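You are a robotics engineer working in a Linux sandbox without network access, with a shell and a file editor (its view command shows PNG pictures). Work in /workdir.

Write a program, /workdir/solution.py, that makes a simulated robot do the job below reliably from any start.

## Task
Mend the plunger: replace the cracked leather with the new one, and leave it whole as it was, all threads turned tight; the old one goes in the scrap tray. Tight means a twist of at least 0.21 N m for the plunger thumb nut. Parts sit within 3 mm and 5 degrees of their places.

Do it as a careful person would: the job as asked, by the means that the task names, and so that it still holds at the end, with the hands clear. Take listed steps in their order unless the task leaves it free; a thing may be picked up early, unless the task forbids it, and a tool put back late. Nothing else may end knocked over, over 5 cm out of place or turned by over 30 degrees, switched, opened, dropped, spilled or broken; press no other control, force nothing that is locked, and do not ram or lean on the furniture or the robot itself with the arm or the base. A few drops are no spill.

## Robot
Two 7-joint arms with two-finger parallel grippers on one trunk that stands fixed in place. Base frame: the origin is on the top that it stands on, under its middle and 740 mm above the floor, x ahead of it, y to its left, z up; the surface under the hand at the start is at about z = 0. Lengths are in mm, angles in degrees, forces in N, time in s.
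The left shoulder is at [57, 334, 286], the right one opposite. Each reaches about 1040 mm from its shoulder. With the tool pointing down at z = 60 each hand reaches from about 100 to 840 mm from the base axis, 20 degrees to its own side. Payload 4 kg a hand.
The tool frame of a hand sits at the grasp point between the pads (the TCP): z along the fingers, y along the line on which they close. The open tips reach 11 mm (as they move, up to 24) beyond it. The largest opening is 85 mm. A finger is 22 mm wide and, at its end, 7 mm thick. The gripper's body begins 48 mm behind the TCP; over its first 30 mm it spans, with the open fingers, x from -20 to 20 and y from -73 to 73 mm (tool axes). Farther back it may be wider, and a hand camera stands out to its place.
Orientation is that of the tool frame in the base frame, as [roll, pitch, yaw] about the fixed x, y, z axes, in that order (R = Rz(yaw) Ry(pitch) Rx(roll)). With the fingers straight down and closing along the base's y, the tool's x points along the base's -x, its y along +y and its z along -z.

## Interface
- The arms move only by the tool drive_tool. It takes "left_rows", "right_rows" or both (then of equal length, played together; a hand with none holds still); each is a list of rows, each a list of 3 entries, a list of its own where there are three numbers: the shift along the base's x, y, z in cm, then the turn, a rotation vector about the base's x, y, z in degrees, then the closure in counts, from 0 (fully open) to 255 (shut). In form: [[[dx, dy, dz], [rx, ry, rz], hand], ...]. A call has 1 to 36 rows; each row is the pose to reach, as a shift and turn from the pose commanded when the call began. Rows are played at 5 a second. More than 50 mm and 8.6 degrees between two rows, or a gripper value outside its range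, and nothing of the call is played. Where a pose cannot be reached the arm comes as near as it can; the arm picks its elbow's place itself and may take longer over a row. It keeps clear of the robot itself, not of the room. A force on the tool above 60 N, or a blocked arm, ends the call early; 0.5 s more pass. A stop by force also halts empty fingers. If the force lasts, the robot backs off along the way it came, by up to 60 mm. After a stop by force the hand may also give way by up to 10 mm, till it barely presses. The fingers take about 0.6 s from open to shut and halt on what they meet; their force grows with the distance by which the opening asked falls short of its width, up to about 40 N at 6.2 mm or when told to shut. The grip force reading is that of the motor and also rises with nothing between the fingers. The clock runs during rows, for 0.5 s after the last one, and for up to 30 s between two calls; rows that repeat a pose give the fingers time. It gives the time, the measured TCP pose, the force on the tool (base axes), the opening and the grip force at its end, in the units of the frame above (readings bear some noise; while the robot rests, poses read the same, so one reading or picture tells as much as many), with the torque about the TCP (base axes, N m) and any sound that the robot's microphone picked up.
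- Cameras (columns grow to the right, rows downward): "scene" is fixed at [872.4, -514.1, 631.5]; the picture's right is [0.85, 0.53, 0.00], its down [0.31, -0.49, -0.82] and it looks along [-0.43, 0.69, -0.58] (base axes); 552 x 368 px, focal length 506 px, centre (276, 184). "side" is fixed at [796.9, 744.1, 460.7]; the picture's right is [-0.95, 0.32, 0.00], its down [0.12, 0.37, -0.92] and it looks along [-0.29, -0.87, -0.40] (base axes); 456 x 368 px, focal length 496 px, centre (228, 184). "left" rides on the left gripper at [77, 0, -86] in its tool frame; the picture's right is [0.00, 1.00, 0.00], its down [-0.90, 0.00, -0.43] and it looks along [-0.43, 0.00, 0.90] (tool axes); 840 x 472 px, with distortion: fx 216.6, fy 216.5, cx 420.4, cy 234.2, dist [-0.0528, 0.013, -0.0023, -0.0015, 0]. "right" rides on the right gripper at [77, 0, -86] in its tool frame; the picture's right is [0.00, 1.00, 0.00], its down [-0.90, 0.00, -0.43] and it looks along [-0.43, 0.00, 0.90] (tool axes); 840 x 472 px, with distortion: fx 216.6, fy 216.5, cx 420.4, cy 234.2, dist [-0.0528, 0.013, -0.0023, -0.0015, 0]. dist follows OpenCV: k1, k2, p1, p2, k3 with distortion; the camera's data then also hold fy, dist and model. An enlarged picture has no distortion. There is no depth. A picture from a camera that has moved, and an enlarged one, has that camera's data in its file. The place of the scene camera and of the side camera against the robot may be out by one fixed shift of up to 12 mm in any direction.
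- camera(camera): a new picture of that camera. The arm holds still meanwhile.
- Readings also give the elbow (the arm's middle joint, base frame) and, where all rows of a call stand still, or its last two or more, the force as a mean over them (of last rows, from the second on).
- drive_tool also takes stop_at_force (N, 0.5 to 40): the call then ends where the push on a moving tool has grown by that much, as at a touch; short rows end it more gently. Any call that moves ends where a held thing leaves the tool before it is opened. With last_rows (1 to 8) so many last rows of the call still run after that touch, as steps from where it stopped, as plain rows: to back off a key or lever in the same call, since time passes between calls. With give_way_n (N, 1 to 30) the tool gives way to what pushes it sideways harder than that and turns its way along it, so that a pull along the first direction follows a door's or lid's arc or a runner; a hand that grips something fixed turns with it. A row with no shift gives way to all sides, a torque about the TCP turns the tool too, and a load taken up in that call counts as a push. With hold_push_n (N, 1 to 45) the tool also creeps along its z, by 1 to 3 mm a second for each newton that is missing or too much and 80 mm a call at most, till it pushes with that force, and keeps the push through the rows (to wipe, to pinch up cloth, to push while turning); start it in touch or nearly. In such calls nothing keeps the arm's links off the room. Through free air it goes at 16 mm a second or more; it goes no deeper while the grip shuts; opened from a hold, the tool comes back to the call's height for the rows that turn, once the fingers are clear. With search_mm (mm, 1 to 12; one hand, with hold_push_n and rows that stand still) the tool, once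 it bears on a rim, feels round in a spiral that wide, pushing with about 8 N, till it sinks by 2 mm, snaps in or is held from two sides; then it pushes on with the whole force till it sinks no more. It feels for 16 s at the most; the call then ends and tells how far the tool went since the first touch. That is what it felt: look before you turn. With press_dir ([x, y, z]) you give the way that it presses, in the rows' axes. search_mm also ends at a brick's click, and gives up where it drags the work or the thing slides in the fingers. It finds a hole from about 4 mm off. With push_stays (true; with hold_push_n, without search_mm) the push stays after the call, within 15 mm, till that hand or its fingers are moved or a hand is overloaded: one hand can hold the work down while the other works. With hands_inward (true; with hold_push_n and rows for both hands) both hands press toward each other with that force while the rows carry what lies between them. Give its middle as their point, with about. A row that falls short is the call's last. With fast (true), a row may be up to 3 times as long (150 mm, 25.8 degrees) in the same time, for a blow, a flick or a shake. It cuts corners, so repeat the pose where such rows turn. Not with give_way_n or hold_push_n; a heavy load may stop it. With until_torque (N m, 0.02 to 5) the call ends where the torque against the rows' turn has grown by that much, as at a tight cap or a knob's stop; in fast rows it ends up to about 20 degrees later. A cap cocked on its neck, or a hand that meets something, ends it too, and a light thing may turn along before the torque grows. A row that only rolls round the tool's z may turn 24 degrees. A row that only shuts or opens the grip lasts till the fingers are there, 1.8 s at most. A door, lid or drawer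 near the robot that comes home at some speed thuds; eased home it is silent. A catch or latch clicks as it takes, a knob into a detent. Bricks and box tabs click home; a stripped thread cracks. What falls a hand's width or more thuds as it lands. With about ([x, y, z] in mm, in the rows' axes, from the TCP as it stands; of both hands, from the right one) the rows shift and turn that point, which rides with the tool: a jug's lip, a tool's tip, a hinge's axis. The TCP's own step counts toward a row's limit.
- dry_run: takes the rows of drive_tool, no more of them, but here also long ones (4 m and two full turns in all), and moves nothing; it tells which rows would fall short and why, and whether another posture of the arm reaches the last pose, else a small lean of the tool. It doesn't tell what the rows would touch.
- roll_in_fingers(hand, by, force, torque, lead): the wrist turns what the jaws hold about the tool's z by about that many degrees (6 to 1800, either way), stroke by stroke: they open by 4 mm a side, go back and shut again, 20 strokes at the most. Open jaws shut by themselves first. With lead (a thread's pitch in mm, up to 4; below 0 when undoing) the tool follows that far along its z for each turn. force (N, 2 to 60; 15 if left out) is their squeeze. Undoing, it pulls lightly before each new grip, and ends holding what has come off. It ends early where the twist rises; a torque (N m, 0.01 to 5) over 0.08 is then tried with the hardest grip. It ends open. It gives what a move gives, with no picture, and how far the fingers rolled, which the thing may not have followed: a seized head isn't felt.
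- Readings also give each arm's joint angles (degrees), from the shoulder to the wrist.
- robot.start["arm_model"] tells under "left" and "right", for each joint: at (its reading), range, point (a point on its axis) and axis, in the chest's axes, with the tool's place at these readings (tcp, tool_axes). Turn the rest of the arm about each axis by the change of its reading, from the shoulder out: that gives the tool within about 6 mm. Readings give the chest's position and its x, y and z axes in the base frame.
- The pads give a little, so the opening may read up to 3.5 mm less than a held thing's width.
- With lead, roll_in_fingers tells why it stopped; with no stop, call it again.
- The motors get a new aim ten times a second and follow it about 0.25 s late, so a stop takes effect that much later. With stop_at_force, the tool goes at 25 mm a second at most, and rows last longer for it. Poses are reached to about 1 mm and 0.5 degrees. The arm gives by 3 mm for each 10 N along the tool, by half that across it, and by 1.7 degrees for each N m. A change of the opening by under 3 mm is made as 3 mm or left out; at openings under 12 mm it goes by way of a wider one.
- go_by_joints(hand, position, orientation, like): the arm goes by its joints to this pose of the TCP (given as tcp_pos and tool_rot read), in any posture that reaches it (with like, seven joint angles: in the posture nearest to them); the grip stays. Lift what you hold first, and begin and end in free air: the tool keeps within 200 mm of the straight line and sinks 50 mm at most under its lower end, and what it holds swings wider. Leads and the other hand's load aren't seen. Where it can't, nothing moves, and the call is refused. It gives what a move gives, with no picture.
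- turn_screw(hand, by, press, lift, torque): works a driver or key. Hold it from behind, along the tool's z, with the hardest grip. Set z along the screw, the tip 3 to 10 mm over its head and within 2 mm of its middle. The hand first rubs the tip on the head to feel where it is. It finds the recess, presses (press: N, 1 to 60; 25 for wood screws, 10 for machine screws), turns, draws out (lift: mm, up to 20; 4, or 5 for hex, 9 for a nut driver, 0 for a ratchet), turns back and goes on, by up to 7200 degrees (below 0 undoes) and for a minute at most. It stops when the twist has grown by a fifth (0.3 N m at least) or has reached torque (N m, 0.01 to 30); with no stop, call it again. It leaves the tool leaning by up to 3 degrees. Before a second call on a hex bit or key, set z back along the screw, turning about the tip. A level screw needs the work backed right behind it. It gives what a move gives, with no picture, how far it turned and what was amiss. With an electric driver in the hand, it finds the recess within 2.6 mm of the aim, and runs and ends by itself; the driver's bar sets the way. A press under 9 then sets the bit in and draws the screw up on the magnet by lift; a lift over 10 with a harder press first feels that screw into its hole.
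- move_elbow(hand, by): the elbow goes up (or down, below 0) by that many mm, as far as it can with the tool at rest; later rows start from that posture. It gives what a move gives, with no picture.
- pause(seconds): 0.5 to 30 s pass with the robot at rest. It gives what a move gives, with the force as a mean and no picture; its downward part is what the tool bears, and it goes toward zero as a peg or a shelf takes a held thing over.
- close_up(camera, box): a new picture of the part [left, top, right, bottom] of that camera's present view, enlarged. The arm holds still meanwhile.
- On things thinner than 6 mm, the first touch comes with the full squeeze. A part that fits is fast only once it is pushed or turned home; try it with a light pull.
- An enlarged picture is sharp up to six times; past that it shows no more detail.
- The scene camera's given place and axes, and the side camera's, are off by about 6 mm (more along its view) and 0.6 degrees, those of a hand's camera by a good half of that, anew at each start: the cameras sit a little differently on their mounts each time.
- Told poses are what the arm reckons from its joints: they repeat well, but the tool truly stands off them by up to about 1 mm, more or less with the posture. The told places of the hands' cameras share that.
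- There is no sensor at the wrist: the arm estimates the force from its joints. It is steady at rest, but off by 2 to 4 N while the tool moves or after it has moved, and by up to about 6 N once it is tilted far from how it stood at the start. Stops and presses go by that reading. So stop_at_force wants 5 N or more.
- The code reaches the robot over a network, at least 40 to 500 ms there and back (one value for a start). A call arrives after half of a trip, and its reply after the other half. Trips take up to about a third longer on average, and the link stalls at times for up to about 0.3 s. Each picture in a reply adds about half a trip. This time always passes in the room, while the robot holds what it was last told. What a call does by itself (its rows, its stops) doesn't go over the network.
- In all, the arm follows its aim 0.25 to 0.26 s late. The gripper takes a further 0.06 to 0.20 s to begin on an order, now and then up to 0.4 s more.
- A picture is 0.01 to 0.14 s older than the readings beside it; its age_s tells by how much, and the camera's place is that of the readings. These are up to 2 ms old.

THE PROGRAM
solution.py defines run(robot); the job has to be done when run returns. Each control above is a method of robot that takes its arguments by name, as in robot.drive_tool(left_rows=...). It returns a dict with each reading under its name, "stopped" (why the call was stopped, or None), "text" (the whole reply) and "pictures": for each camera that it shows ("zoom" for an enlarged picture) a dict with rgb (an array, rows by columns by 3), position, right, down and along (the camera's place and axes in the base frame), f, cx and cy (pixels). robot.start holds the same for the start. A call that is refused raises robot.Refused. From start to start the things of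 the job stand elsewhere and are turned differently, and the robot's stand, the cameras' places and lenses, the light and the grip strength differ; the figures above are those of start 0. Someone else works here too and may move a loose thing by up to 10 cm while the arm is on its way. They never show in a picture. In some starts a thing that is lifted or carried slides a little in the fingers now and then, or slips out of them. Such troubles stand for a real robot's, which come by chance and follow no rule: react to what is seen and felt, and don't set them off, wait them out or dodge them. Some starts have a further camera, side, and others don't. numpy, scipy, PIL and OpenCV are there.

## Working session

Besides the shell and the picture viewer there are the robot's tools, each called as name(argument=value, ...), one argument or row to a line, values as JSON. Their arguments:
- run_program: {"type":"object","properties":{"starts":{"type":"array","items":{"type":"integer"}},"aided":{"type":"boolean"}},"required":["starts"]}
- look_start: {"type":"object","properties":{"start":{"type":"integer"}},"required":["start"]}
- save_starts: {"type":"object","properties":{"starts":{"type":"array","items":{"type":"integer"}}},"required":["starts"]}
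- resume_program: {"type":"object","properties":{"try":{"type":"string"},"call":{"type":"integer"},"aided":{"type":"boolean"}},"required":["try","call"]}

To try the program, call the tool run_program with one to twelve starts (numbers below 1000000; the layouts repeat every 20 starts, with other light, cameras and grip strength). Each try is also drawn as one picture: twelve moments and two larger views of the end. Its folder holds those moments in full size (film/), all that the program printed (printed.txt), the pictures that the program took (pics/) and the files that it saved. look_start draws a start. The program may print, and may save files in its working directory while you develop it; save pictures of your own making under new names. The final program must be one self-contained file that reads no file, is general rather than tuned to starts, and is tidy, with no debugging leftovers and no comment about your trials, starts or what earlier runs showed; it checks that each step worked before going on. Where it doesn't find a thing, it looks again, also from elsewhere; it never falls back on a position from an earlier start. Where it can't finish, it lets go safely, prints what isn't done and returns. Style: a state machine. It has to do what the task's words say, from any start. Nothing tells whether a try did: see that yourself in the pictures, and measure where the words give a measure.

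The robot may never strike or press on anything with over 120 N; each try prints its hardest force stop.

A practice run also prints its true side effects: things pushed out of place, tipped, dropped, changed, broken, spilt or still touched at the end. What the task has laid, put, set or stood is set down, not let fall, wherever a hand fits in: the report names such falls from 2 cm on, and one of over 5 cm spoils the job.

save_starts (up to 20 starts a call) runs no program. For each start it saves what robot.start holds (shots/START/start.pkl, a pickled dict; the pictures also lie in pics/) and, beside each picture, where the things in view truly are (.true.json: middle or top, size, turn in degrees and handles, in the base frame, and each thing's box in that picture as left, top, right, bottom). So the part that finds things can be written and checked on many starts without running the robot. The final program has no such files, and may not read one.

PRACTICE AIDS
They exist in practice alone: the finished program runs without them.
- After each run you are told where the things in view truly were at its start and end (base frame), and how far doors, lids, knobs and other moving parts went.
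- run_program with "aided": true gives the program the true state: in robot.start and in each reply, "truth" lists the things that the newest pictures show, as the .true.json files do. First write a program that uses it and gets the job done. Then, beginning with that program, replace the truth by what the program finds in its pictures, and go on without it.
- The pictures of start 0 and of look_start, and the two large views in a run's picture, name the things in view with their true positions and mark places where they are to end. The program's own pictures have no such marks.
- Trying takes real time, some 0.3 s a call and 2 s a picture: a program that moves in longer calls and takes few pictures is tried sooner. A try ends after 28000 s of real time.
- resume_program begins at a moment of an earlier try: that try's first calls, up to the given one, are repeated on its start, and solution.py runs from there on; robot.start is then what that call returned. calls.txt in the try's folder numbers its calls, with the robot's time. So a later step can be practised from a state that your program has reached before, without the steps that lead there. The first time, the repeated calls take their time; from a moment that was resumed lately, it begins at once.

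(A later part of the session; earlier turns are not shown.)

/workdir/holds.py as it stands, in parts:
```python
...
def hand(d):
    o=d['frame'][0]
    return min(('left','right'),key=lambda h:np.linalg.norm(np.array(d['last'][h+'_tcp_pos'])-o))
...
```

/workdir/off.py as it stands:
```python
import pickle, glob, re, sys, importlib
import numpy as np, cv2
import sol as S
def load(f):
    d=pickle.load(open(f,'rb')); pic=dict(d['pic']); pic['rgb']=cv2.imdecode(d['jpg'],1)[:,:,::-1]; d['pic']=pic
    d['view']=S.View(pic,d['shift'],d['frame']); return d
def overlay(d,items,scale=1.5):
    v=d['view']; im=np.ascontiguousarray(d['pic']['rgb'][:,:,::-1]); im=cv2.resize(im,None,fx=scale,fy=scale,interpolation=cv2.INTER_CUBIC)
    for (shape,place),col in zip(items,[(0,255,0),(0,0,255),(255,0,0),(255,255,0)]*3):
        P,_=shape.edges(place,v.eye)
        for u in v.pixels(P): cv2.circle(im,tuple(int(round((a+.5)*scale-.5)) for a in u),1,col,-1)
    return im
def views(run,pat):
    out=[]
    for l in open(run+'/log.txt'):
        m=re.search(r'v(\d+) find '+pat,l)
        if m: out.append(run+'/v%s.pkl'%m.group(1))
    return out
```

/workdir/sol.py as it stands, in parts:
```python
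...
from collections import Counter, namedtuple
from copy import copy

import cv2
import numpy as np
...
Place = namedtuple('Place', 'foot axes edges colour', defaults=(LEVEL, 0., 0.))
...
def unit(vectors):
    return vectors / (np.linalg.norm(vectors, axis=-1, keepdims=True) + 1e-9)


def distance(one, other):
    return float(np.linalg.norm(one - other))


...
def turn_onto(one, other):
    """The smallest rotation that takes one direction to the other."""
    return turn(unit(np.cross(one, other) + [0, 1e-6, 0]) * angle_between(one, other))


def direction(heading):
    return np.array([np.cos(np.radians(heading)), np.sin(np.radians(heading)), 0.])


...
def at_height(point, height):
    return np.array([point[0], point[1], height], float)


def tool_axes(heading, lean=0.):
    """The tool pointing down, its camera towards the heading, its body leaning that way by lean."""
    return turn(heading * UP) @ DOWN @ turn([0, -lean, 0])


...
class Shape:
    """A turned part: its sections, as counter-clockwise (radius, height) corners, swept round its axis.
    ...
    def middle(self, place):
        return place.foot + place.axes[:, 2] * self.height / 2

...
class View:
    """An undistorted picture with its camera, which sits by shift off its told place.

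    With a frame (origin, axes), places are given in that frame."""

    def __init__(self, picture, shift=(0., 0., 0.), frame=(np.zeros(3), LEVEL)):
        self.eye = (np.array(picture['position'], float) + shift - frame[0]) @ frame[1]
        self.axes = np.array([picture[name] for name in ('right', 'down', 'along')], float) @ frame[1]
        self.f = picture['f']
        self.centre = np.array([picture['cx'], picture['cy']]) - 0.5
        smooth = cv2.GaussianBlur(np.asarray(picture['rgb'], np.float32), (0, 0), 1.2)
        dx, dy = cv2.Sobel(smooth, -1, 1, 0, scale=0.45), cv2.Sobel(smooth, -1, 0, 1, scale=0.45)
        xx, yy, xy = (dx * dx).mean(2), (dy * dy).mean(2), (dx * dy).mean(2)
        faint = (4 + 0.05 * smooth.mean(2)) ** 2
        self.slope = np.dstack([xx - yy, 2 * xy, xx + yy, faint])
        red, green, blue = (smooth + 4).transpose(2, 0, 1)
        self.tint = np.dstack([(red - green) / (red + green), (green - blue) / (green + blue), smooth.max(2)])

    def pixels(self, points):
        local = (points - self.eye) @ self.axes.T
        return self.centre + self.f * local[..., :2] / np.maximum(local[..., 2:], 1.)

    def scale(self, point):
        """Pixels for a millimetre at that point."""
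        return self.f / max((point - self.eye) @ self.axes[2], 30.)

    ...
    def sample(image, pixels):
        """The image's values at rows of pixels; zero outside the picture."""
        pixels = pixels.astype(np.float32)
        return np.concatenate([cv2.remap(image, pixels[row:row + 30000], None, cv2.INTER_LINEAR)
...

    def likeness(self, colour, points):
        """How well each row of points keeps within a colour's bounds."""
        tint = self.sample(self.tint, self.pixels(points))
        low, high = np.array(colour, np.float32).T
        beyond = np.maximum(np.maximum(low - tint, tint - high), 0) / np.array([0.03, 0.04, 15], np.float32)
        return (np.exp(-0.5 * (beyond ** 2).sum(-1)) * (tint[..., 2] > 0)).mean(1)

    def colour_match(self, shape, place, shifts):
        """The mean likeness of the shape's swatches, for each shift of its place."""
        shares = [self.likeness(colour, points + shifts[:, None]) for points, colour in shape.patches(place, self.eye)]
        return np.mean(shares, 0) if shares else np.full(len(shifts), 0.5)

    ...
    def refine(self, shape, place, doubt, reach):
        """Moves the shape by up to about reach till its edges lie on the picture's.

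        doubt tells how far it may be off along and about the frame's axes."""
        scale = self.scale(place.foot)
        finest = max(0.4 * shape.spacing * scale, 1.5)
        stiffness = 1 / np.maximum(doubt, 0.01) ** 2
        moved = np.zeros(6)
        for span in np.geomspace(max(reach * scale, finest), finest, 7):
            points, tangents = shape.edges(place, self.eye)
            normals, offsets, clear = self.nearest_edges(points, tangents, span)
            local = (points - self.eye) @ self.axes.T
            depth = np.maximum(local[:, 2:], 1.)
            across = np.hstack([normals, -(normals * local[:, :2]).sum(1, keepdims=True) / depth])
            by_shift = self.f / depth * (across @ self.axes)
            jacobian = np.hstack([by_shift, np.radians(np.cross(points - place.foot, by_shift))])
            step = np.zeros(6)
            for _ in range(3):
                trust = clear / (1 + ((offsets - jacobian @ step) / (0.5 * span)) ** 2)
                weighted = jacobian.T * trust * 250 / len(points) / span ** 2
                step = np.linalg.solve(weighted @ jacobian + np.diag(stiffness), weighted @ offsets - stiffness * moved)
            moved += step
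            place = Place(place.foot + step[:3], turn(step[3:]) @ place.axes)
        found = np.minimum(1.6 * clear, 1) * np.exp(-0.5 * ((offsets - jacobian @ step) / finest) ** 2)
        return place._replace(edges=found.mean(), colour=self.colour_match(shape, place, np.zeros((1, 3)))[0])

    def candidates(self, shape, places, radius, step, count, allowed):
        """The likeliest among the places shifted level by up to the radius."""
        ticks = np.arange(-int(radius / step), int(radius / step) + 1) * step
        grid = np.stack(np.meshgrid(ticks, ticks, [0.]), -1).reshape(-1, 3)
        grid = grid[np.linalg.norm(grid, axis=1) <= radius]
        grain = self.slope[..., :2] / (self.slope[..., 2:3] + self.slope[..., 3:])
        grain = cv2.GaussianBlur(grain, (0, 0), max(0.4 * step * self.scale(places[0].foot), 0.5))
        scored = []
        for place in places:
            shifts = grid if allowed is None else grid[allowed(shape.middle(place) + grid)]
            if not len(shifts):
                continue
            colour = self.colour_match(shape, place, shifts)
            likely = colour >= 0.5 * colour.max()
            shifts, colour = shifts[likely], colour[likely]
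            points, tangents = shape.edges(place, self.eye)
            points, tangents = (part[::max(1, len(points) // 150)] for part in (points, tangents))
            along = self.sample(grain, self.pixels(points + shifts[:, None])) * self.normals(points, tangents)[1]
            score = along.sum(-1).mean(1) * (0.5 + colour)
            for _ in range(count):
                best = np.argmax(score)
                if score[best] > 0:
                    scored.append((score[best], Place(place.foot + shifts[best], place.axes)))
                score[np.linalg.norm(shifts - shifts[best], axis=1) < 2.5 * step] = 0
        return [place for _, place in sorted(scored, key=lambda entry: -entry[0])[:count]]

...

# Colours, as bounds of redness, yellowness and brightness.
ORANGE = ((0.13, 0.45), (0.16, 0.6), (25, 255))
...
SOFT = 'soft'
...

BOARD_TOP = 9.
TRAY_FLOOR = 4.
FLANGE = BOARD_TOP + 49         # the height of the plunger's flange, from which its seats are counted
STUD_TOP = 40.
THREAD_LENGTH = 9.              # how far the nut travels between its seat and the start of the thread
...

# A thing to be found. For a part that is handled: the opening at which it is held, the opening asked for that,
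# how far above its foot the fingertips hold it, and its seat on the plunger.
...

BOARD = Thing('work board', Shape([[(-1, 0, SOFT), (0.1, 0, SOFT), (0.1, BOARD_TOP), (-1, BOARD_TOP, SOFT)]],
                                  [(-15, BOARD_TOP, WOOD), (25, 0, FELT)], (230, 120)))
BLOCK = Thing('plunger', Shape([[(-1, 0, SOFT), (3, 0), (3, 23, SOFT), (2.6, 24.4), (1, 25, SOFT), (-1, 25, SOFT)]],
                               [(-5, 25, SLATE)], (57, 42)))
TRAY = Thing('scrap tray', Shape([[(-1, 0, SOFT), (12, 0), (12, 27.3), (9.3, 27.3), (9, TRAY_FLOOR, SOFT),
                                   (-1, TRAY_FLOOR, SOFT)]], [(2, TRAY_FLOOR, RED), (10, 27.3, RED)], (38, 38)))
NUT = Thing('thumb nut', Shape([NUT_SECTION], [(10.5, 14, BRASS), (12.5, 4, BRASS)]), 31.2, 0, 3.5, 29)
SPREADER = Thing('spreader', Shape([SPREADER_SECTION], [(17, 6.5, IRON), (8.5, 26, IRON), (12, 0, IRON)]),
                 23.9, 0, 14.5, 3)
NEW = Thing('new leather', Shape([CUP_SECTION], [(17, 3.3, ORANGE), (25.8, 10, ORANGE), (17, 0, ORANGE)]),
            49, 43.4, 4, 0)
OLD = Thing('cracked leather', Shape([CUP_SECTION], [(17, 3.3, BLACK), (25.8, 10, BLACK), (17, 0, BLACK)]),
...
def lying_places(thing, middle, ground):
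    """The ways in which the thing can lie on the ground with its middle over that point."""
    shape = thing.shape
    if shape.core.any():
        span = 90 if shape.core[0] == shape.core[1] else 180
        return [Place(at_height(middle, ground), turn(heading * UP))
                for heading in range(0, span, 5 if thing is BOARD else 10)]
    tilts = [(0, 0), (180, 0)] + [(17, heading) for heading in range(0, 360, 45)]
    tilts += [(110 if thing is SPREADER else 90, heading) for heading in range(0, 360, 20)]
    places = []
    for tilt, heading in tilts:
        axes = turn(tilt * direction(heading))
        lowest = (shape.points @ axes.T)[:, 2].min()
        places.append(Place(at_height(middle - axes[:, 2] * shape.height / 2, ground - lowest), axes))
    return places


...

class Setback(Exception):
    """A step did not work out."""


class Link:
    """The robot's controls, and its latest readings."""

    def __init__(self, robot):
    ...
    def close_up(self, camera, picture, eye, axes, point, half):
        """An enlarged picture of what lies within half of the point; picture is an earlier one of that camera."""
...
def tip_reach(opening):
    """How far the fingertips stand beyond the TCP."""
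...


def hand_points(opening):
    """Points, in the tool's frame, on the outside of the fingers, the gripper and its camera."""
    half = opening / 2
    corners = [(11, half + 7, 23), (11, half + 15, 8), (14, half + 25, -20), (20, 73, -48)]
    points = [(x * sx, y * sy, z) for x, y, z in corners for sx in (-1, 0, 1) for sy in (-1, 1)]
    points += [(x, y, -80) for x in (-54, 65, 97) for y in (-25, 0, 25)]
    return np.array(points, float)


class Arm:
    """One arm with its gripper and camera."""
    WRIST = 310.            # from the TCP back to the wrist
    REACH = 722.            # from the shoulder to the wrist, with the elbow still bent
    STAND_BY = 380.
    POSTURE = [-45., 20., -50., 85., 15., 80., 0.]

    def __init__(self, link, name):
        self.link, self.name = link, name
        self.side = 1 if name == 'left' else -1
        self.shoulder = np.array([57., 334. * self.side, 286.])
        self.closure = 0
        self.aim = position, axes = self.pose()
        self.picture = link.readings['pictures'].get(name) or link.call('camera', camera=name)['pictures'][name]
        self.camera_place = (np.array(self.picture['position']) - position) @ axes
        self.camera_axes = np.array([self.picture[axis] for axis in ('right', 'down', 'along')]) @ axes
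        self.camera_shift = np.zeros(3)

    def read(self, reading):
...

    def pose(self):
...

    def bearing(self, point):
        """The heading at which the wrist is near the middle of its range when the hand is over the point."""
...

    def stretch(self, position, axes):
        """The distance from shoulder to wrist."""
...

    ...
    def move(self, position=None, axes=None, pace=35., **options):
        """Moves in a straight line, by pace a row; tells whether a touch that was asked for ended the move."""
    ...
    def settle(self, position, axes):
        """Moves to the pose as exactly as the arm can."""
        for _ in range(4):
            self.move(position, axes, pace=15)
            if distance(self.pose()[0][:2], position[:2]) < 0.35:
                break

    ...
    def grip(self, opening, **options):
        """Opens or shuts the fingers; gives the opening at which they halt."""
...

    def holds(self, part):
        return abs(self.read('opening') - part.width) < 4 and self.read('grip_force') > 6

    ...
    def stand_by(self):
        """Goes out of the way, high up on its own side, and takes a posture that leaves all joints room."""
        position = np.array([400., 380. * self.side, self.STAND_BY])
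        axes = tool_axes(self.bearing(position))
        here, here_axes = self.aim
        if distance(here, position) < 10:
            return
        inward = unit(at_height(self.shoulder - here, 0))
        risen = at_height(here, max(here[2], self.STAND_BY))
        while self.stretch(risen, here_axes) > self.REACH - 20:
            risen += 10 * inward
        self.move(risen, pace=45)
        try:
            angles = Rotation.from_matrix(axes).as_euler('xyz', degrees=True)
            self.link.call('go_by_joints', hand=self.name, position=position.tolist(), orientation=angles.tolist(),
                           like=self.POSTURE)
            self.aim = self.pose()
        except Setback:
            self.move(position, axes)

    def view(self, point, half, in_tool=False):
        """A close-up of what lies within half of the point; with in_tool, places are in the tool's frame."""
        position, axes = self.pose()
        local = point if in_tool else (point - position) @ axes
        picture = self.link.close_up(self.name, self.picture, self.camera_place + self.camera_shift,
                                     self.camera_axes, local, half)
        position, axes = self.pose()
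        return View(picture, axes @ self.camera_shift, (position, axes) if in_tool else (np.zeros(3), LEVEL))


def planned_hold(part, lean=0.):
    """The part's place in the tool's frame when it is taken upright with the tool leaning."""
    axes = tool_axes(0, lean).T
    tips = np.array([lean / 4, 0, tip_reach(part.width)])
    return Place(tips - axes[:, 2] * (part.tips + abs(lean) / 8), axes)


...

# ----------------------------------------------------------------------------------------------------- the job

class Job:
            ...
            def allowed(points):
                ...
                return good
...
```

```bash
cd /workdir && cat > t10.py <<'EOF'
import pickle, numpy as np, sol as S
np.set_printoptions(suppress=True,linewidth=200)
out=pickle.load(open('tmp/cols.pkl','rb'))
def like(c,t):
    low,high=np.array(c,float).T
    b=np.maximum(np.maximum(low-t,t-high),0)/np.array([.03,.04,15])
    return (np.exp(-.5*(b**2).sum(-1))*(t[:,2]>0)).mean()
def show(key,c,sel=lambda x:True,n=8):
    v=[(like(c,x[3]),x) for x in out[key] if sel(x)]
    v.sort(key=lambda a:a[0]); print(key,len(v),np.percentile([a[0] for a in v],[1,5,25,50]).round(2))
    for s,x in v[:n]: print('  %.2f'%s,x[0][5:],x[1],'z%.0f'%x[2],np.median(x[3],0).round(2),x[3].min(0).round(2),x[3].max(0).round(2))
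show(('thumb nut',0),S.BRASS,n=12)
show(('thumb nut',0),((0,.33),(.09,.75),(20,255)),n=6)
show(('cracked leather',0),S.BLACK,lambda x:abs(x[2]-58)>3)
show(('cracked leather',1),S.BLACK,lambda x:abs(x[2]-58)>3)
show(('spreader',0),S.IRON,lambda x:abs(x[2]-61)>3,4)
show(('spreader',1),S.IRON,lambda x:abs(x[2]-61)>3,4)
show(('new leather',0),S.ORANGE,lambda x:abs(x[2]-58)>3,4)
show(('new leather',1),S.ORANGE,lambda x:abs(x[2]-58)>3,4)
EOF
python3 t10.py
```

```text
('thumb nut', 0) 1215 [0.66 0.98 1.   1.  ]
  0.14 019_start62/v046.pkl unscrew z96 [ 0.36  0.57 52.03] [ 0.26  0.51 41.6 ] [ 0.41  0.58 68.65]
  0.18 019_start63/v054.pkl unscrew z109 [ 0.31  0.55 49.21] [ 0.28  0.39 32.77] [ 0.48  0.59 64.15]
  0.19 019_start65/v060.pkl unscrew z109 [ 0.3   0.59 56.28] [ 0.28  0.44 38.95] [ 0.41  0.62 67.32]
  0.35 019_start74/v045.pkl unscrew z93 [  0.01   0.09 231.52] [ -0.     0.05 229.87] [  0.01   0.1  236.11]
  0.36 019_start74/v031.pkl unscrew z90 [  0.01   0.08 248.58] [ -0.     0.05 247.68] [  0.01   0.1  252.36]
  0.41 019_start66/v046.pkl unscrew z96 [ 0.31  0.59 73.61] [ 0.25  0.52 60.71] [ 0.37  0.62 91.32]
  0.45 019_start74/v156.pkl pull_spreader z9 [  0.02   0.03 116.96] [-0.01 -0.02 55.18] [  0.09   0.31 190.83]
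  0.46 019_start66/v071.pkl unscrew z109 [ 0.28  0.57 68.38] [ 0.27  0.55 51.64] [ 0.36  0.61 82.27]
  0.55 019_start61/v320.pkl fetch z9 [ -0.     0.1  254.31] [ -0.     0.04 253.72] [  0.02   0.16 254.63]
  0.60 019_start61/v358.pkl fetch z9 [  0.01   0.1  254.64] [ -0.     0.06 252.05] [  0.03   0.15 254.88]
  0.64 019_start61/v339.pkl fetch z9 [  0.02   0.11 249.84] [  0.     0.06 245.04] [  0.03   0.17 253.83]
  0.65 017_start40/v011.pkl gauge z87 [  0.     0.11 254.73] [ -0.     0.08 254.28] [  0.01   0.15 254.9 ]
('thumb nut', 0) 1215 [0.96 1.   1.   1.  ]
  0.56 019_start74/v156.pkl pull_spreader z9 [  0.02   0.03 116.96] [-0.01 -0.02 55.18] [  0.09   0.31 190.83]
  0.63 019_start62/v046.pkl unscrew z96 [ 0.36  0.57 52.03] [ 0.26  0.51 41.6 ] [ 0.41  0.58 68.65]
  0.70 019_start63/v054.pkl unscrew z109 [ 0.31  0.55 49.21] [ 0.28  0.39 32.77] [ 0.48  0.59 64.15]
  0.79 019_start65/v060.pkl unscrew z109 [ 0.3   0.59 56.28] [ 0.28  0.44 38.95] [ 0.41  0.62 67.32]
  0.87 019_start61/v320.pkl fetch z9 [ -0.     0.1  254.31] [ -0.     0.04 253.72] [  0.02   0.16 254.63]
  0.92 019_start74/v045.pkl unscrew z93 [  0.01   0.09 231.52] [ -0.     0.05 229.87] [  0.01   0.1  236.11]
('cracked leather', 0) 34 [0.81 0.87 0.96 1.  ]
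  0.79 019_start74/v243.pkl scrap z14 [ 0.01 -0.02 81.26] [ 0.01 -0.04 59.68] [  0.02   0.01 128.69]
  0.87 019_start66/v362.pkl inspect z14 [ 0.08  0.06 58.21] [ 0.08  0.05 47.33] [  0.09   0.08 111.26]
  0.88 019_start66/v371.pkl fetch z14 [ 0.09  0.07 56.34] [ 0.08  0.06 43.63] [  0.09   0.08 108.6 ]
  0.91 019_start66/v369.pkl fetch z14 [ 0.09  0.06 51.29] [ 0.08  0.05 40.77] [  0.09   0.09 104.2 ]
  0.94 019_start66/v148.pkl scrap z14 [ 0.09  0.07 51.6 ] [ 0.08  0.05 44.41] [  0.09   0.08 102.08]
  0.95 019_start69/v303.pkl inspect z14 [ 0.03  0.06 74.76] [ 0.02  0.04 35.46] [  0.03   0.07 100.9 ]
  0.95 019_start61/v152.pkl lift_leather z106 [ 0.04  0.01 32.56] [ 0.02 -0.   13.73] [ 0.13  0.08 49.97]
  0.95 019_start61/v410.pkl inspect z14 [ 0.03  0.01 62.68] [ 0.02  0.   48.1 ] [  0.04   0.03 101.36]
('cracked leather', 1) 34 [0.   0.   0.01 0.23]
  0.00 019_start72/v134.pkl scrap z14 [ 0.29  0.07 14.36] [0.22 0.01 6.71] [ 0.41  0.11 89.7 ]
  0.00 019_start69/v303.pkl inspect z14 [ 0.25  0.06 14.45] [0.21 0.04 7.31] [ 0.37  0.09 88.56]
  0.00 019_start66/v362.pkl inspect z14 [ 0.37  0.1  17.89] [ 0.2   0.07 14.1 ] [ 0.44  0.13 93.82]
  0.00 019_start66/v148.pkl scrap z14 [ 0.37  0.08 15.84] [ 0.2   0.07 12.08] [ 0.42  0.12 86.82]
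  0.00 019_start69/v121.pkl scrap z14 [ 0.23  0.06 17.02] [0.2  0.04 7.06] [ 0.33  0.1  89.88]
  0.00 019_start66/v369.pkl fetch z14 [ 0.32  0.1  16.56] [ 0.19  0.06 12.39] [ 0.42  0.13 63.85]
  0.01 019_start66/v371.pkl fetch z14 [ 0.35  0.09 16.36] [ 0.17  0.05 12.31] [ 0.41  0.14 59.02]
  0.01 019_start61/v410.pkl inspect z14 [ 0.27  0.03 13.45] [ 0.17 -0.02  5.26] [  0.4    0.13 102.14]
('spreader', 0) 40 [0.54 0.63 0.78 0.91]
  0.52 019_start61/v300.pkl fit z24 [ 0.07  0.11 24.1 ] [0.04 0.08 9.13] [ 0.11  0.15 56.76]
  0.57 019_start69/v090.pkl pull_spreader z107 [ 0.03  0.13 39.32] [-0.01  0.02 12.38] [  0.11   0.2  117.48]
  0.63 019_start61/v299.pkl fetch z24 [ 0.08  0.1  25.47] [ 0.04  0.08 10.18] [ 0.12  0.15 62.07]
  0.65 019_start69/v094.pkl park z44 [ 0.04  0.11 27.26] [-0.01  0.01  7.52] [  0.12   0.18 166.52]
('spreader', 1) 40 [0.91 0.98 1.   1.  ]
  0.91 019_start73/v085.pkl pull_spreader z107 [ 0.03  0.   98.34] [ 0.02 -0.01 46.84] [  0.08   0.14 112.34]
  0.92 019_start69/v252.pkl fit z103 [-0.    0.03 87.73] [-0.    0.03 35.26] [  0.06   0.16 121.94]
  0.99 019_start61/v134.pkl pull_spreader z107 [ 0.01  0.01 88.28] [ 0.    0.   40.02] [  0.05   0.11 103.24]
  1.00 019_start61/v139.pkl park z43 [  0.02   0.01 100.41] [ 0.01  0.01 56.17] [  0.07   0.09 121.5 ]
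('new leather', 0) 13 [0.8  0.91 1.   1.  ]
  0.78 019_start63/v125.pkl fetch z10 [  0.22   0.26 169.77] [ 0.01  0.05 16.32] [  0.24   0.28 180.83]
  1.00 019_start62/v150.pkl fetch z10 [  0.3    0.34 137.81] [  0.21   0.26 109.81] [  0.35   0.44 196.78]
  1.00 019_start62/v154.pkl fetch z10 [  0.29   0.33 153.54] [  0.26   0.3  121.1 ] [  0.32   0.38 212.89]
  1.00 019_start63/v131.pkl fetch z10 [  0.28   0.3  126.54] [  0.26   0.26 114.69] [  0.29   0.32 138.1 ]
('new leather', 1) 13 [0.83 0.88 0.99 1.  ]
  0.81 019_start72/v138.pkl fetch z10 [  0.15   0.24 175.41] [ 0.07  0.15 82.69] [  0.27   0.38 210.16]
  0.92 019_start78/v125.pkl fetch z1 [  0.16   0.25 102.84] [ 0.09  0.2  81.3 ] [  0.17   0.29 189.57]
  0.96 019_start72/v142.pkl fetch z10 [  0.26   0.34 102.71] [ 0.1   0.19 93.01] [  0.3    0.43 157.62]
  0.99 019_start67/v126.pkl fetch z10 [ 0.24  0.33 74.13] [ 0.12  0.18 62.32] [  0.28   0.41 150.2 ]
```

```bash
cd /workdir && ls runs/019_start73 | grep -v -E "^[vs][0-9]+.pkl"; cat runs/019_start73/printed.txt | head -20; grep -n -i "left the tool" runs/019_start73/log.txt runs/019_start74/log.txt runs/017_start40/log.txt | cut -c1-330; python3 - <<'EOF'
import json,glob,collections
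c=collections.defaultdict(list)
for s in range(20):
    names={}
    for f in glob.glob('shots/%d/pics/*.true.json'%s)+glob.glob('shots/%d/*.true.json'%s):
        d=json.load(open(f)); L=d if isinstance(d,list) else d.get('things',d)
        for t in L: names[t['name']]=t
    print(s,[(n,[int(x) for x in (t.get('centre') or t.get('top'))],[int(x) for x in t['size']]) for n,t in names.items() if n not in('plunger thumb nut','iron spreader','cracked leather')][:9] if s<2 else [n for n in names if not any(k in n for k in('nut','spreader','leather','tray','board'))])
EOF
```

```text
calls.txt
film
film.png
log.txt
pics
printed.txt
solution.py
Setback in "park": stopped in row 11 (left hand): the held thing left the tool; the commanded pose is now the measured one
Setback in "fit": the plunger cannot be made out
Setback in "fetch": the new leather cannot be made out
Setback in "fetch": the new leather cannot be made out
Setback in "fetch": the new leather cannot be made out
Setback in "fetch": the new leather cannot be made out
Setback in "fetch": the new leather cannot be made out
Setback in "fetch": the new leather cannot be made out
Not done: the new leather is not fitted; the spreader is not fitted; the thumb nut is not fitted; the nut is not tight.
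runs/019_start73/log.txt:93: 358.2     #88 driv l [574.8, -36.9, 152.5] [-172.0, 14.0, -112.0] F [0.6, 1.7, -2.5] Tz 0.09 o 0.0 g 24.8 j [35, 51, -17, 60, 31, 71, 55] stopped in row 11 (left hand): the held thing left the tool; the commanded pose is now the measured one ['heard: thud']
runs/019_start73/log.txt:94: 358.2   SETBACK park stopped in row 11 (left hand): the held thing left the tool; the commanded pose is now the measured one {'new leather': ([472.0, -134.0, 18.0], 0), 'iron spreader': ([586.0, -36.0, 22.0], 0), 'plunger thumb nut': ([590.0, 231.0, 16.0], 0), 'cracked leather': ([584.0, 94.0, 67.0],
runs/019_start74/log.txt:136: 395.6     #127 driv r [616.5, -172.5, 118.2] [180.0, 20.0, -80.0] F [-2.5, 0.6, 0.4] Tz -0.16 o 9.2 g 33.2 j [10, 47, 9, 74, -30, 65, -69] stopped in row 7 (right hand): the held thing left the tool; the commanded pose is now the measured one 
runs/019_start74/log.txt:137: 395.6   SETBACK pull_spreader stopped in row 7 (right hand): the held thing left the tool; the commanded pose is now the measured one {'new leather': ([457.0, -87.0, 18.0], 0), 'iron spreader': ([616.0, -170.0, 75.0], 0), 'plunger thumb nut': ([564.0, -74.0, 16.0], 0), 'cracked leather': ([616.0, -1
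runs/017_start40/log.txt:77: 348.0     #74 driv l [543.0, 36.8, 147.4] [-180.0, 20.0, 80.0] F [0.8, 0.8, -0.6] Tz 0.17 o 0.0 g 32.1 j [25, 40, 8, 82, -30, 57, -82] stopped in row 17 (left hand): the held thing left the tool; the commanded pose is now the measured one 
runs/017_start40/log.txt:78: 348.0   SETBACK pull_spreader stopped in row 17 (left hand): the held thing left the tool; the commanded pose is now the measured one {'new leather': ([517.0, -135.0, 18.0], 0), 'iron spreader': ([542.0, 32.0, 75.0], 0), 'plunger thumb nut': ([465.0, 108.0, 16.0], 0), 'cracked leather': ([542.0, 33.0
0 [('plunger body', [547, 37, 53], [133, 90, 89]), ('new leather', [517, -135, 18], [52, 52, 17]), ('scrap', [485, 225, 13], [94, 94]), ('plunger leaflet', [234, -28, 133], [420, 193, 265]), ('scrap tray', [485, 225, 23], [100, 100, 28]), ('plunger work board', [522, 61, 5], [460, 240, 9])]
1 [('plunger body', [555, 44, 53], [133, 90, 89]), ('new leather', [469, -180, 14], [52, 52, 17]), ('scrap', [498, 233, 13], [94, 94]), ('scrap tray', [498, 233, 23], [100, 100, 28]), ('plunger work board', [526, 68, 5], [460, 240, 9]), ('plunger leaflet', [208, 58, 133], [420, 193, 265])]
2 ['plunger body', 'scrap', 'plunger leaflet']
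3 ['plunger body', 'scrap', 'plunger leaflet']
4 ['plunger body', 'scrap', 'plunger leaflet']
5 ['plunger body', 'scrap', 'plunger leaflet']
6 ['plunger body', 'scrap', 'plunger leaflet']
7 ['plunger body', 'scrap', 'plunger leaflet']
8 ['plunger body', 'scrap', 'plunger leaflet']
9 ['plunger body', 'scrap', 'plunger leaflet']
10 ['plunger body', 'scrap', 'plunger leaflet']
11 ['plunger body', 'scrap', 'plunger leaflet']
12 ['plunger body', 'scrap', 'plunger leaflet']
13 ['plunger body', 'scrap', 'plunger leaflet']
14 ['plunger body', 'scrap', 'plunger leaflet']
15 ['plunger body', 'scrap', 'plunger leaflet']
16 ['plunger body', 'scrap', 'plunger leaflet']
17 ['plunger body', 'scrap', 'plunger leaflet']
18 ['plunger body', 'scrap', 'plunger leaflet']
19 ['plunger body', 'scrap', 'plunger leaflet']
```

```bash
cd /workdir && python3 - <<'EOF'
import json,glob,numpy as np
for s in range(20):
    names={}
    for f in glob.glob('shots/%d/pics/*.true.json'%s)+glob.glob('shots/%d/*.true.json'%s):
        d=json.load(open(f)); L=d if isinstance(d,list) else d.get('things',d)
        for t in L: names[t['name']]=t
    b=names['plunger work board']; a=np.radians(b.get('yaw',b.get('turn',0))); R=np.array([[np.cos(a),-np.sin(a)],[np.sin(a),np.cos(a)]])
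    rel=lambda n:((np.array((names[n].get('centre') or names[n].get('top'))[:2])-b['centre'][:2])@R).round().astype(int).tolist()
    print(s,'board',[int(x) for x in b['centre'][:2]],b.get('yaw'),'| leaflet',rel('plunger leaflet'),round(names['plunger leaflet'].get('yaw',0)-b.get('yaw',0)),'plunger',rel('iron spreader'),'tray',rel('scrap tray'),'new',rel('new leather'),names['new leather'].get('tilt'))
EOF
```

```text
0 board [522, 61] 92.0 | leaflet [-79, 291] 1 plunger [-30, -20] tray [165, 31] new [-196, 12] 0
1 board [526, 68] 89.0 | leaflet [-16, 318] 5 plunger [-30, -28] tray [164, 31] new [-249, 53] 13
2 board [474, 12] 92.0 | leaflet [31, 268] 1 plunger [-34, 28] tray [165, 30] new [-179, -32] 0
3 board [517, 1] 88.0 | leaflet [-9, 252] 3 plunger [-41, -47] tray [165, 32] new [-154, -7] 0
4 board [437, 27] 93.0 | leaflet [-20, 252] -1 plunger [17, 3] tray [165, 31] new [-218, -20] 0
5 board [518, -4] 90.0 | leaflet [14, 282] 13 plunger [-15, 7] tray [164, 31] new [-208, -16] 0
6 board [501, 20] 91.0 | leaflet [8, 298] 3 plunger [-25, -6] tray [165, 29] new [-239, 1] 17
7 board [514, 57] 91.0 | leaflet [-23, 303] 13 plunger [-18, 6] tray [166, 29] new [-183, 48] 0
8 board [516, -12] 88.0 | leaflet [19, 327] -7 plunger [-34, 46] tray [165, 29] new [-182, 44] 0
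9 board [529, 69] 100.0 | leaflet [0, 322] -4 plunger [-38, 0] tray [166, 30] new [-234, 13] 21
10 board [459, 5] 53.0 | leaflet [-8, 288] -13 plunger [-10, 13] tray [165, 29] new [-166, -26] 0
11 board [528, 54] 94.0 | leaflet [-78, 264] -1 plunger [11, -30] tray [164, 30] new [-195, 65] 0
12 board [522, 5] 81.0 | leaflet [-34, 325] 7 plunger [-103, -54] tray [-30, 108] new [-217, 103] 0
13 board [528, 75] 88.0 | leaflet [-66, 285] 5 plunger [20, -56] tray [4, 73] new [-211, 49] 0Traceback (most recent call last):
  File "<stdin>", line 9, in <module>
  File "<stdin>", line 8, in <lambda>
KeyError: 'scrap tray'
```

View /workdir/runs/019_start73/film.png

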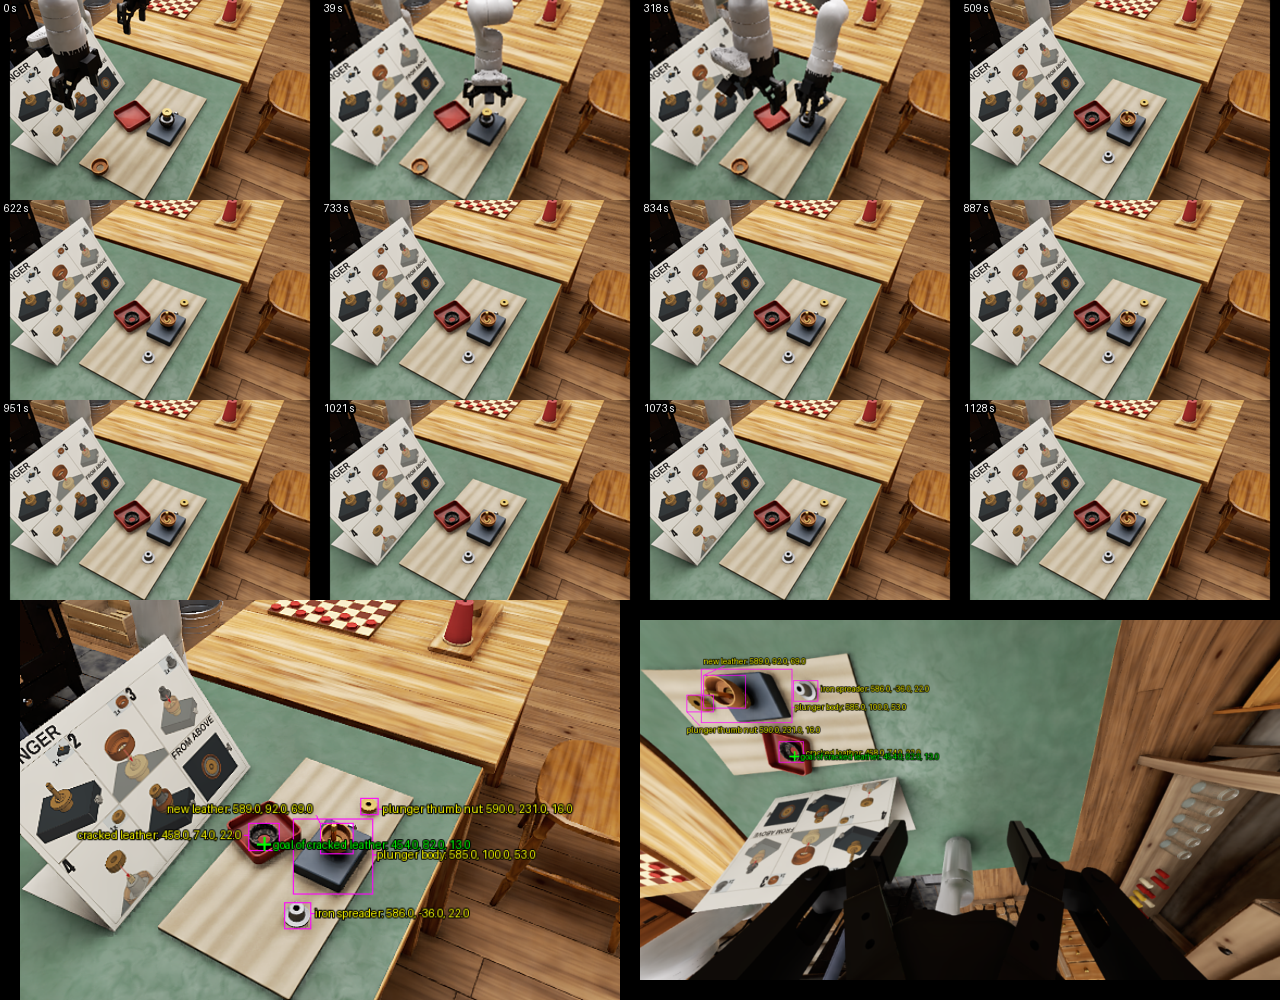

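```bash
cd /workdir && python3 - <<'EOF'
from holds import *
np.set_printoptions(suppress=True,linewidth=200,precision=4)
for f in ['019_start62/v105','019_start62/v109','019_start61/v300','019_start61/v305','019_start61/v308','019_start61/v312']:
    d=pickle.load(open('runs/'+f+'.pkl','rb')); p=d['pic']; o,R=d['frame']; h=hand(d)
    print(f,{k:v for k,v in p.items() if k in('position','right','f','cx','cy','age_s')})
    print('   cam in tool',(np.array(p['position'])-o)@R, np.array(p['right'])@R, np.array(p['along'])@R, d['last'][h+'_tcp_pos'],d['last'][h+'_tool_rot'])
EOF
grep -h "  hold" runs/019_start62/log.txt runs/019_start78/log.txt
```

```text
019_start62/v105 {'position': array([ 462.4, -126.7,  201.1]), 'right': array([-0.9847, -0.1745, -0.0038]), 'f': 860.3, 'cx': 439.1, 'cy': 124.9, 'age_s': 0.033}
   cam in tool [ 76.6959   1.0461 -85.6311] [0.0005 1.     0.0004] [-0.4308 -0.0002  0.9024] [445.9, -26.4, 147.4] [-179.8, 20.3, -79.9]
019_start62/v109 {'position': array([ 506.4, -112.2,  138.8]), 'right': array([ 0.4403, -0.8979, -0.0013]), 'f': 856.0, 'cx': 432.8, 'cy': 121.6, 'age_s': 0.051}
   cam in tool [ 76.1565  -0.8564 -85.2623] [0.0024 1.     0.0005] [-0.4292  0.0006  0.9033] [416.5, -157.0, 84.2] [180.0, 19.7, 26.0]
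019_start61/v300 {'position': array([ 591.3, -151.2,  148.4]), 'right': array([-0.6722, -0.7404,  0.0015]), 'f': 918.4, 'cx': 433.7, 'cy': 78.9, 'age_s': 0.018}
   cam in tool [ 76.5074  -0.6621 -85.6335] [-0.0006  1.     -0.0015] [-0.4306  0.0011  0.9026] [534.4, -100.5, 62.5] [180.0, -0.2, -42.2]
019_start61/v305 {'position': array([620.8,  -0.9, 228.5]), 'right': array([-0.5094, -0.8605, -0.0002]), 'f': 918.4, 'cx': 433.7, 'cy': 78.9, 'age_s': 0.015}
   cam in tool [ 76.7551  -1.3962 -86.6977] [-0.0004  1.     -0.0015] [-0.4311  0.0011  0.9023] [554.1, 37.1, 141.8] [-179.9, 0.0, -30.6]
019_start61/v308 {'position': array([619.9,  -2.1, 226.6]), 'right': array([-0.5095, -0.8605, -0.0003]), 'f': 908.8, 'cx': 437.9, 'cy': 78.3, 'age_s': 0.017}
   cam in tool [ 76.7005  -0.8978 -85.8986] [-0.0005  1.     -0.0014] [-0.4307  0.001   0.9025] [553.5, 36.3, 140.7] [-179.9, 0.0, -30.6]
019_start61/v312 {'position': array([620.4,  -1.6, 227. ]), 'right': array([-0.5102, -0.8601, -0.0004]), 'f': 913.6, 'cx': 435.9, 'cy': 79.7, 'age_s': 0.027}
   cam in tool [ 76.648   -1.1176 -85.8982] [ 0.0004  1.     -0.0013] [-0.4312  0.0014  0.9022] [554.0, 36.7, 141.1] [-179.9, 0.0, -30.7]
 306.6   hold [-0.9, -1.3, 29.8] [-0.0, 0.0, -1.0] e0.57
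 311.6   hold [-1.2, -1.0, 29.4] [-0.0, 0.0, -1.0] e0.56
 372.5   hold [10.6, 0.9, 39.0] [-0.34, -0.0, -0.94] e0.74
 380.0   hold [10.3, -0.9, 39.4] [-0.34, -0.0, -0.94] e0.70
 401.4   hold [-3.4, -1.2, 31.5] [0.0, 0.0, -1.0] e0.42
 409.9   hold [-10.2, -1.1, 36.1] [0.0, 0.0, -1.0] e0.39
 426.0   hold [-3.2, -1.3, 31.5] [0.0, 0.0, -1.0] e0.40
 458.7   hold [-3.7, -0.8, 32.1] [0.0, 0.0, -1.0] e0.47
 458.7   hold [-3.6, -0.8, 32.0] [0.0, 0.0, -1.0] e0.45
 467.7   hold [-3.5, -1.1, 31.8] [0.0, 0.0, -1.0] e0.45
 294.6   hold [-3.7, 1.2, 30.4] [0.0, -0.0, -1.0] e0.57
 299.9   hold [-3.0, 1.0, 29.7] [0.0, -0.0, -1.0] e0.58
 357.8   hold [10.6, 0.3, 39.9] [-0.34, 0.0, -0.94] e0.74
 369.4   hold [12.8, -1.0, 39.3] [-0.34, 0.0, -0.94] e0.74
 394.1   hold [-3.8, 1.3, 29.8] [0.0, 0.0, -1.0] e0.44
 403.1   hold [-3.7, 0.6, 30.6] [0.0, 0.0, -1.0] e0.47
 442.5   hold [-4.0, 0.3, 31.8] [0.0, -0.0, -1.0] e0.45
 442.5   hold [-3.7, 0.3, 31.6] [0.0, -0.0, -1.0] e0.44
 451.9   hold [-4.1, 0.9, 31.3] [0.0, -0.0, -1.0] e0.44
 453.6   hold [-3.9, 1.1, 31.3] [0.0, -0.0, -1.0] e0.45
```

```bash
cd /workdir && cp sol.py tmp/sol_019.py && cat > ed1.py <<'EOF'
s=open('sol.py').read()
def rep(a,b,n=1):
    global s
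    assert s.count(a)==n,(s.count(a),a)
    s=s.replace(a,b)
def between(a,b,new):
    global s
    i=s.index(a); j=s.index(b,i); s=s[:i]+new+s[j:]

# ---- View
between('''    """An undistorted picture with its camera''','''        self.f = picture['f']''',
'''    """An undistorted picture with its camera, which sits by shift off its told place."""

    def __init__(self, picture, shift=(0., 0., 0.)):
        self.eye = np.array(picture['position'], float) + shift
        self.axes = np.array([picture[name] for name in ('right', 'down', 'along')], float)
''')
between('''    def likeness(self, colour, points):''','''    def colour_match(''',
'''    def likeness(self, colour, points):
        """How well each row of points keeps within one of a colour's sets of bounds."""
        tint = self.sample(self.tint, self.pixels(points))
        misfits = []
        for bounds in colour:
            low, high = np.array(bounds, np.float32).T
            beyond = np.maximum(np.maximum(low - tint, tint - high), 0) / np.array([0.03, 0.04, 15], np.float32)
            misfits.append((beyond ** 2).sum(-1))
        return (np.exp(-0.5 * np.min(misfits, 0)) * (tint[..., 2] > 0)).mean(1)

''')
rep("doubt tells how far it may be off along and about the frame's axes.","doubt tells how far it may be off along and about the base's axes.")
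between('''        grid = grid[np.linalg.norm(grid, axis=1) <= radius]''','''            likely = colour >=''',
'''        grid = grid[np.linalg.norm(grid, axis=1) <= radius]
        if allowed is not None:
            grid = grid[allowed(shape.middle(places[0]) + grid)]
        grain = self.slope[..., :2] / (self.slope[..., 2:3] + self.slope[..., 3:])
        grain = cv2.GaussianBlur(grain, (0, 0), max(0.4 * step * self.scale(places[0].foot), 0.5))
        scored = []
        for place in places if len(grid) else []:
            colour = self.colour_match(shape, place, grid)
''')
rep("shifts, colour = shifts[likely], colour[likely]","shifts, colour = grid[likely], colour[likely]")

# ---- colours and things
between('# Colours, as bounds','SOFT = ',
'''# Colours, as sets of bounds of redness, yellowness and brightness; further sets are for deep shade and for glare.
ORANGE = [((0.13, 0.45), (0.16, 0.6), (25, 255))]
BRASS = [((0.0, 0.25), (0.14, 0.75), (20, 255)), ((0.2, 0.42), (0.48, 0.75), (20, 110)),
         ((-0.02, 0.06), (0.04, 0.2), (228, 255))]
IRON = [((-0.05, 0.06), (-0.05, 0.09), (20, 255)), ((-0.05, 0.11), (-0.05, 0.16), (5, 60))]
BLACK = [((-0.08, 0.1), (-0.08, 0.14), (0, 100)), ((-0.08, 0.45), (-0.08, 0.2), (0, 25))]
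RED = [((0.2, 0.6), (-0.02, 0.15), (50, 255))]
SLATE = [((-0.1, 0.02), (-0.12, 0.05), (40, 180))]
WOOD = [((0.0, 0.1), (0.04, 0.17), (100, 255))]
FELT = [((-0.2, -0.03), (0.0, 0.17), (50, 220))]
GROUND = [((-0.2, 0.11), (-0.12, 0.2), (40, 255))] + RED

''')
rep('''BOARD_TOP = 9.
TRAY_FLOOR = 4.
''','''BOARD_TOP = 9.
BLOCK_TOP = 25.
TRAY_FLOOR = 4.
''')
between('# A thing to be found.','BOARD = Thing',
'''# A thing to be found. For a part that is handled: the opening at which it is held upright, the opening asked for
# that, how far above its foot the fingertips then hold it, how far above its foot it is widest, and its seat on
# the plunger.
Thing = namedtuple('Thing', 'name shape width shut tips waist seat', defaults=(None,) * 5)

''')
between("BLOCK = Thing(","TRAY = Thing(",
'''BLOCK = Thing('plunger', Shape([[(-1, 0, SOFT), (3, 0), (3, 23, SOFT), (2.6, 24.4), (1, BLOCK_TOP, SOFT),
                                 (-1, BLOCK_TOP, SOFT)]], [(-5, BLOCK_TOP, SLATE)], (57, 42)))
''')
rep("31.2, 0, 3.5, 29)","31.2, 0, 3.5, 9, 29)")
rep("23.9, 0, 14.5, 3)","23.9, 0, 14.5, 5, 3)")
rep("49, 43.4, 4, 0)","49, 43.4, 4, 9, 0)",2)
rep("(110 if thing is SPREADER else 90, heading)","(113 if thing is SPREADER else 90, heading)")

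# ---- moving
rep('''class Setback(Exception):
    """A step did not work out."""
''','''class Setback(Exception):
    """A step did not work out. The remedy is the state to go on with, if one is plain."""

    def __init__(self, reason, remedy=None):
        super().__init__(reason)
        self.remedy = remedy
''')
between('def hand_points(opening):','class Arm:',
'''def hand_points(opening):
    """Points, in the tool's frame, on the outside of the fingers, the gripper, its camera and the wrist."""
    half = opening / 2
    corners = [(11, half + 7, tip_reach(opening)), (11, half + 15, 8), (14, half + 25, -20), (20, 73, -48)]
    corners += [(45, 45, z) for z in (-130, -190, -250, -310)]
    points = [(x * sx, y * sy, z) for x, y, z in corners for sx in (-1, 0, 1) for sy in (-1, 1)]
    points += [(x, y, -80) for x in (-54, 65, 97) for y in (-25, 0, 25)]
    return np.array(points, float)


''')
rep('''    STAND_BY = 380.
''','')
rep('''        self.shoulder = np.array([57., 334. * self.side, 286.])
''','''        self.shoulder = np.array([57., 334. * self.side, 286.])
        self.home = np.array([400., 380. * self.side, 380.])
''')
rep('''        for _ in range(4):
            self.move(position, axes, pace=15)
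            if distance(self.pose()[0][:2], position[:2]) < 0.35:''','''        for _ in range(3):
            self.move(position, axes, pace=15)
            if distance(self.pose()[0][:2], position[:2]) < 0.5:''')
rep("return abs(self.read('opening') - part.width) < 4 and self.read('grip_force') > 6",
    "return part.width - 4 < self.read('opening') < 2 * part.shape.radius + 3 and self.read('grip_force') > 6")
between('''        position = np.array([400., 380. * self.side, self.STAND_BY])''','''        while self.stretch(risen''',
'''        axes = tool_axes(self.bearing(self.home))
        here, here_axes = self.aim
        if distance(here, self.home) < 10:
            return
        inward = unit(at_height(self.shoulder - here, 0))
        risen = at_height(here, max(here[2], self.home[2]))
''')
rep('''position=position.tolist(), orientation=angles.tolist(),''','''position=self.home.tolist(), orientation=angles.tolist(),''')
rep('''        except Setback:
            self.move(position, axes)
''','''        except Setback:
            self.move(self.home, axes)
''')
between('''    def view(self, point, half, in_tool=False):''','''# ----------------------------------------------------------------------------------------------------- the job''',
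'''    def view(self, point, half):
        """A close-up of what lies within half of the point."""
        position, axes = self.pose()
        picture = self.link.close_up(self.name, self.picture, self.camera_place + self.camera_shift,
                                     self.camera_axes, (point - position) @ axes, half)
        return View(picture, axes @ self.camera_shift)

    def pose_in(self, view):
        """The tool's pose at the moment of the view, which is later than the readings."""
        axes = view.axes.T @ self.camera_axes
        return view.eye - axes @ (self.camera_place + self.camera_shift), axes


# ----------------------------------------------------------------------------------------------------- holding

# A hold is a part's place in the tool's frame.
LEANS = (-50., 30.)             # how far the tool can lean over a table: camera up, camera down


def placed(hold, position, axes):
    """Where a held part is when the tool has that pose."""
    return Place(position + axes @ hold.foot, axes @ hold.axes)


def lean_of(hold):
    """The tool's lean at which a part, held like this, is upright."""
    return float(np.degrees(np.arctan2(-hold.axes[0, 2], -hold.axes[2, 2])))


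def fallen(hold):
    """Whether a part, held like this, lies across the fingers or upside down in them."""
    return abs(lean_of(hold)) > 33


def held_width(part, hold):
    return 2 * part.shape.radius if fallen(hold) else part.width


def tilt_towards(place, heading):
    return float(np.degrees(np.arctan2(place.axes[:, 2] @ direction(heading), place.axes[2, 2])))


def lowest(part, place):
    return (place.foot + part.shape.points @ place.axes.T)[:, 2].min()


def upright_hold(part, lean=0.):
    """The hold on an upright part that is taken with the tool leaning."""
    axes = tool_axes(0, lean).T
    tips = np.array([lean / 4, 0, tip_reach(part.width)])
    return Place(tips - axes[:, 2] * (part.tips + abs(lean) / 8), axes)


def waist_hold(part, lean, tilt):
    """The hold on a fallen part at its widest, as deep as keeps the fingertips off the table both when it is taken
    with this lean and tilt and when it is set down."""
    axes, width = tool_axes(0, lean - tilt).T, 2 * part.shape.radius

    def worth(grip):
        hold = Place(grip - part.waist * axes[:, 2], axes)
        room = min((hand_points(width) @ tool.T)[:, 2].min() - lowest(part, placed(hold, np.zeros(3), tool))
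                   for tool in (tool_axes(0, lean), tool_axes(0, np.clip(lean_of(hold), *LEANS))))
        return 10 * min(room, 2) - grip[2] - 0.3 * abs(grip[0])

    grips = [np.array([across, 0, tip_reach(width) - depth]) for across in (-6, -3, 0, 3, 6) for depth in (2, 4, 6, 9)]
    return Place(max(grips, key=worth) - part.waist * axes[:, 2], axes)


def tool_pose(hold, place, heading):
    """The tool's position and axes that have a part, held like this, at that place."""
    axes = tool_axes(heading, tilt_towards(place, heading) + lean_of(hold))
    axes = turn_onto(axes @ hold.axes[:, 2], place.axes[:, 2]) @ axes
    return place.foot - axes @ hold.foot, axes


def resting_pose(part, hold, spot, heading):
    """The tool's position and axes that stand a held part on the spot, as nearly upright as the tool can lean."""
    axes = tool_axes(heading, np.clip(lean_of(hold), *LEANS))
    place = placed(hold, np.zeros(3), axes)
    return spot - at_height(part.shape.middle(place), lowest(part, place)), axes


''')
s=s.replace('planned_hold','upright_hold')
rep('from copy import copy\n','from copy import copy\nfrom functools import partial\n')
open('sol.py','w').write(s)
EOF
python3 ed1.py && grep -n "the job" sol.py
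```

```text
645:# ----------------------------------------------------------------------------------------------------- the job
```

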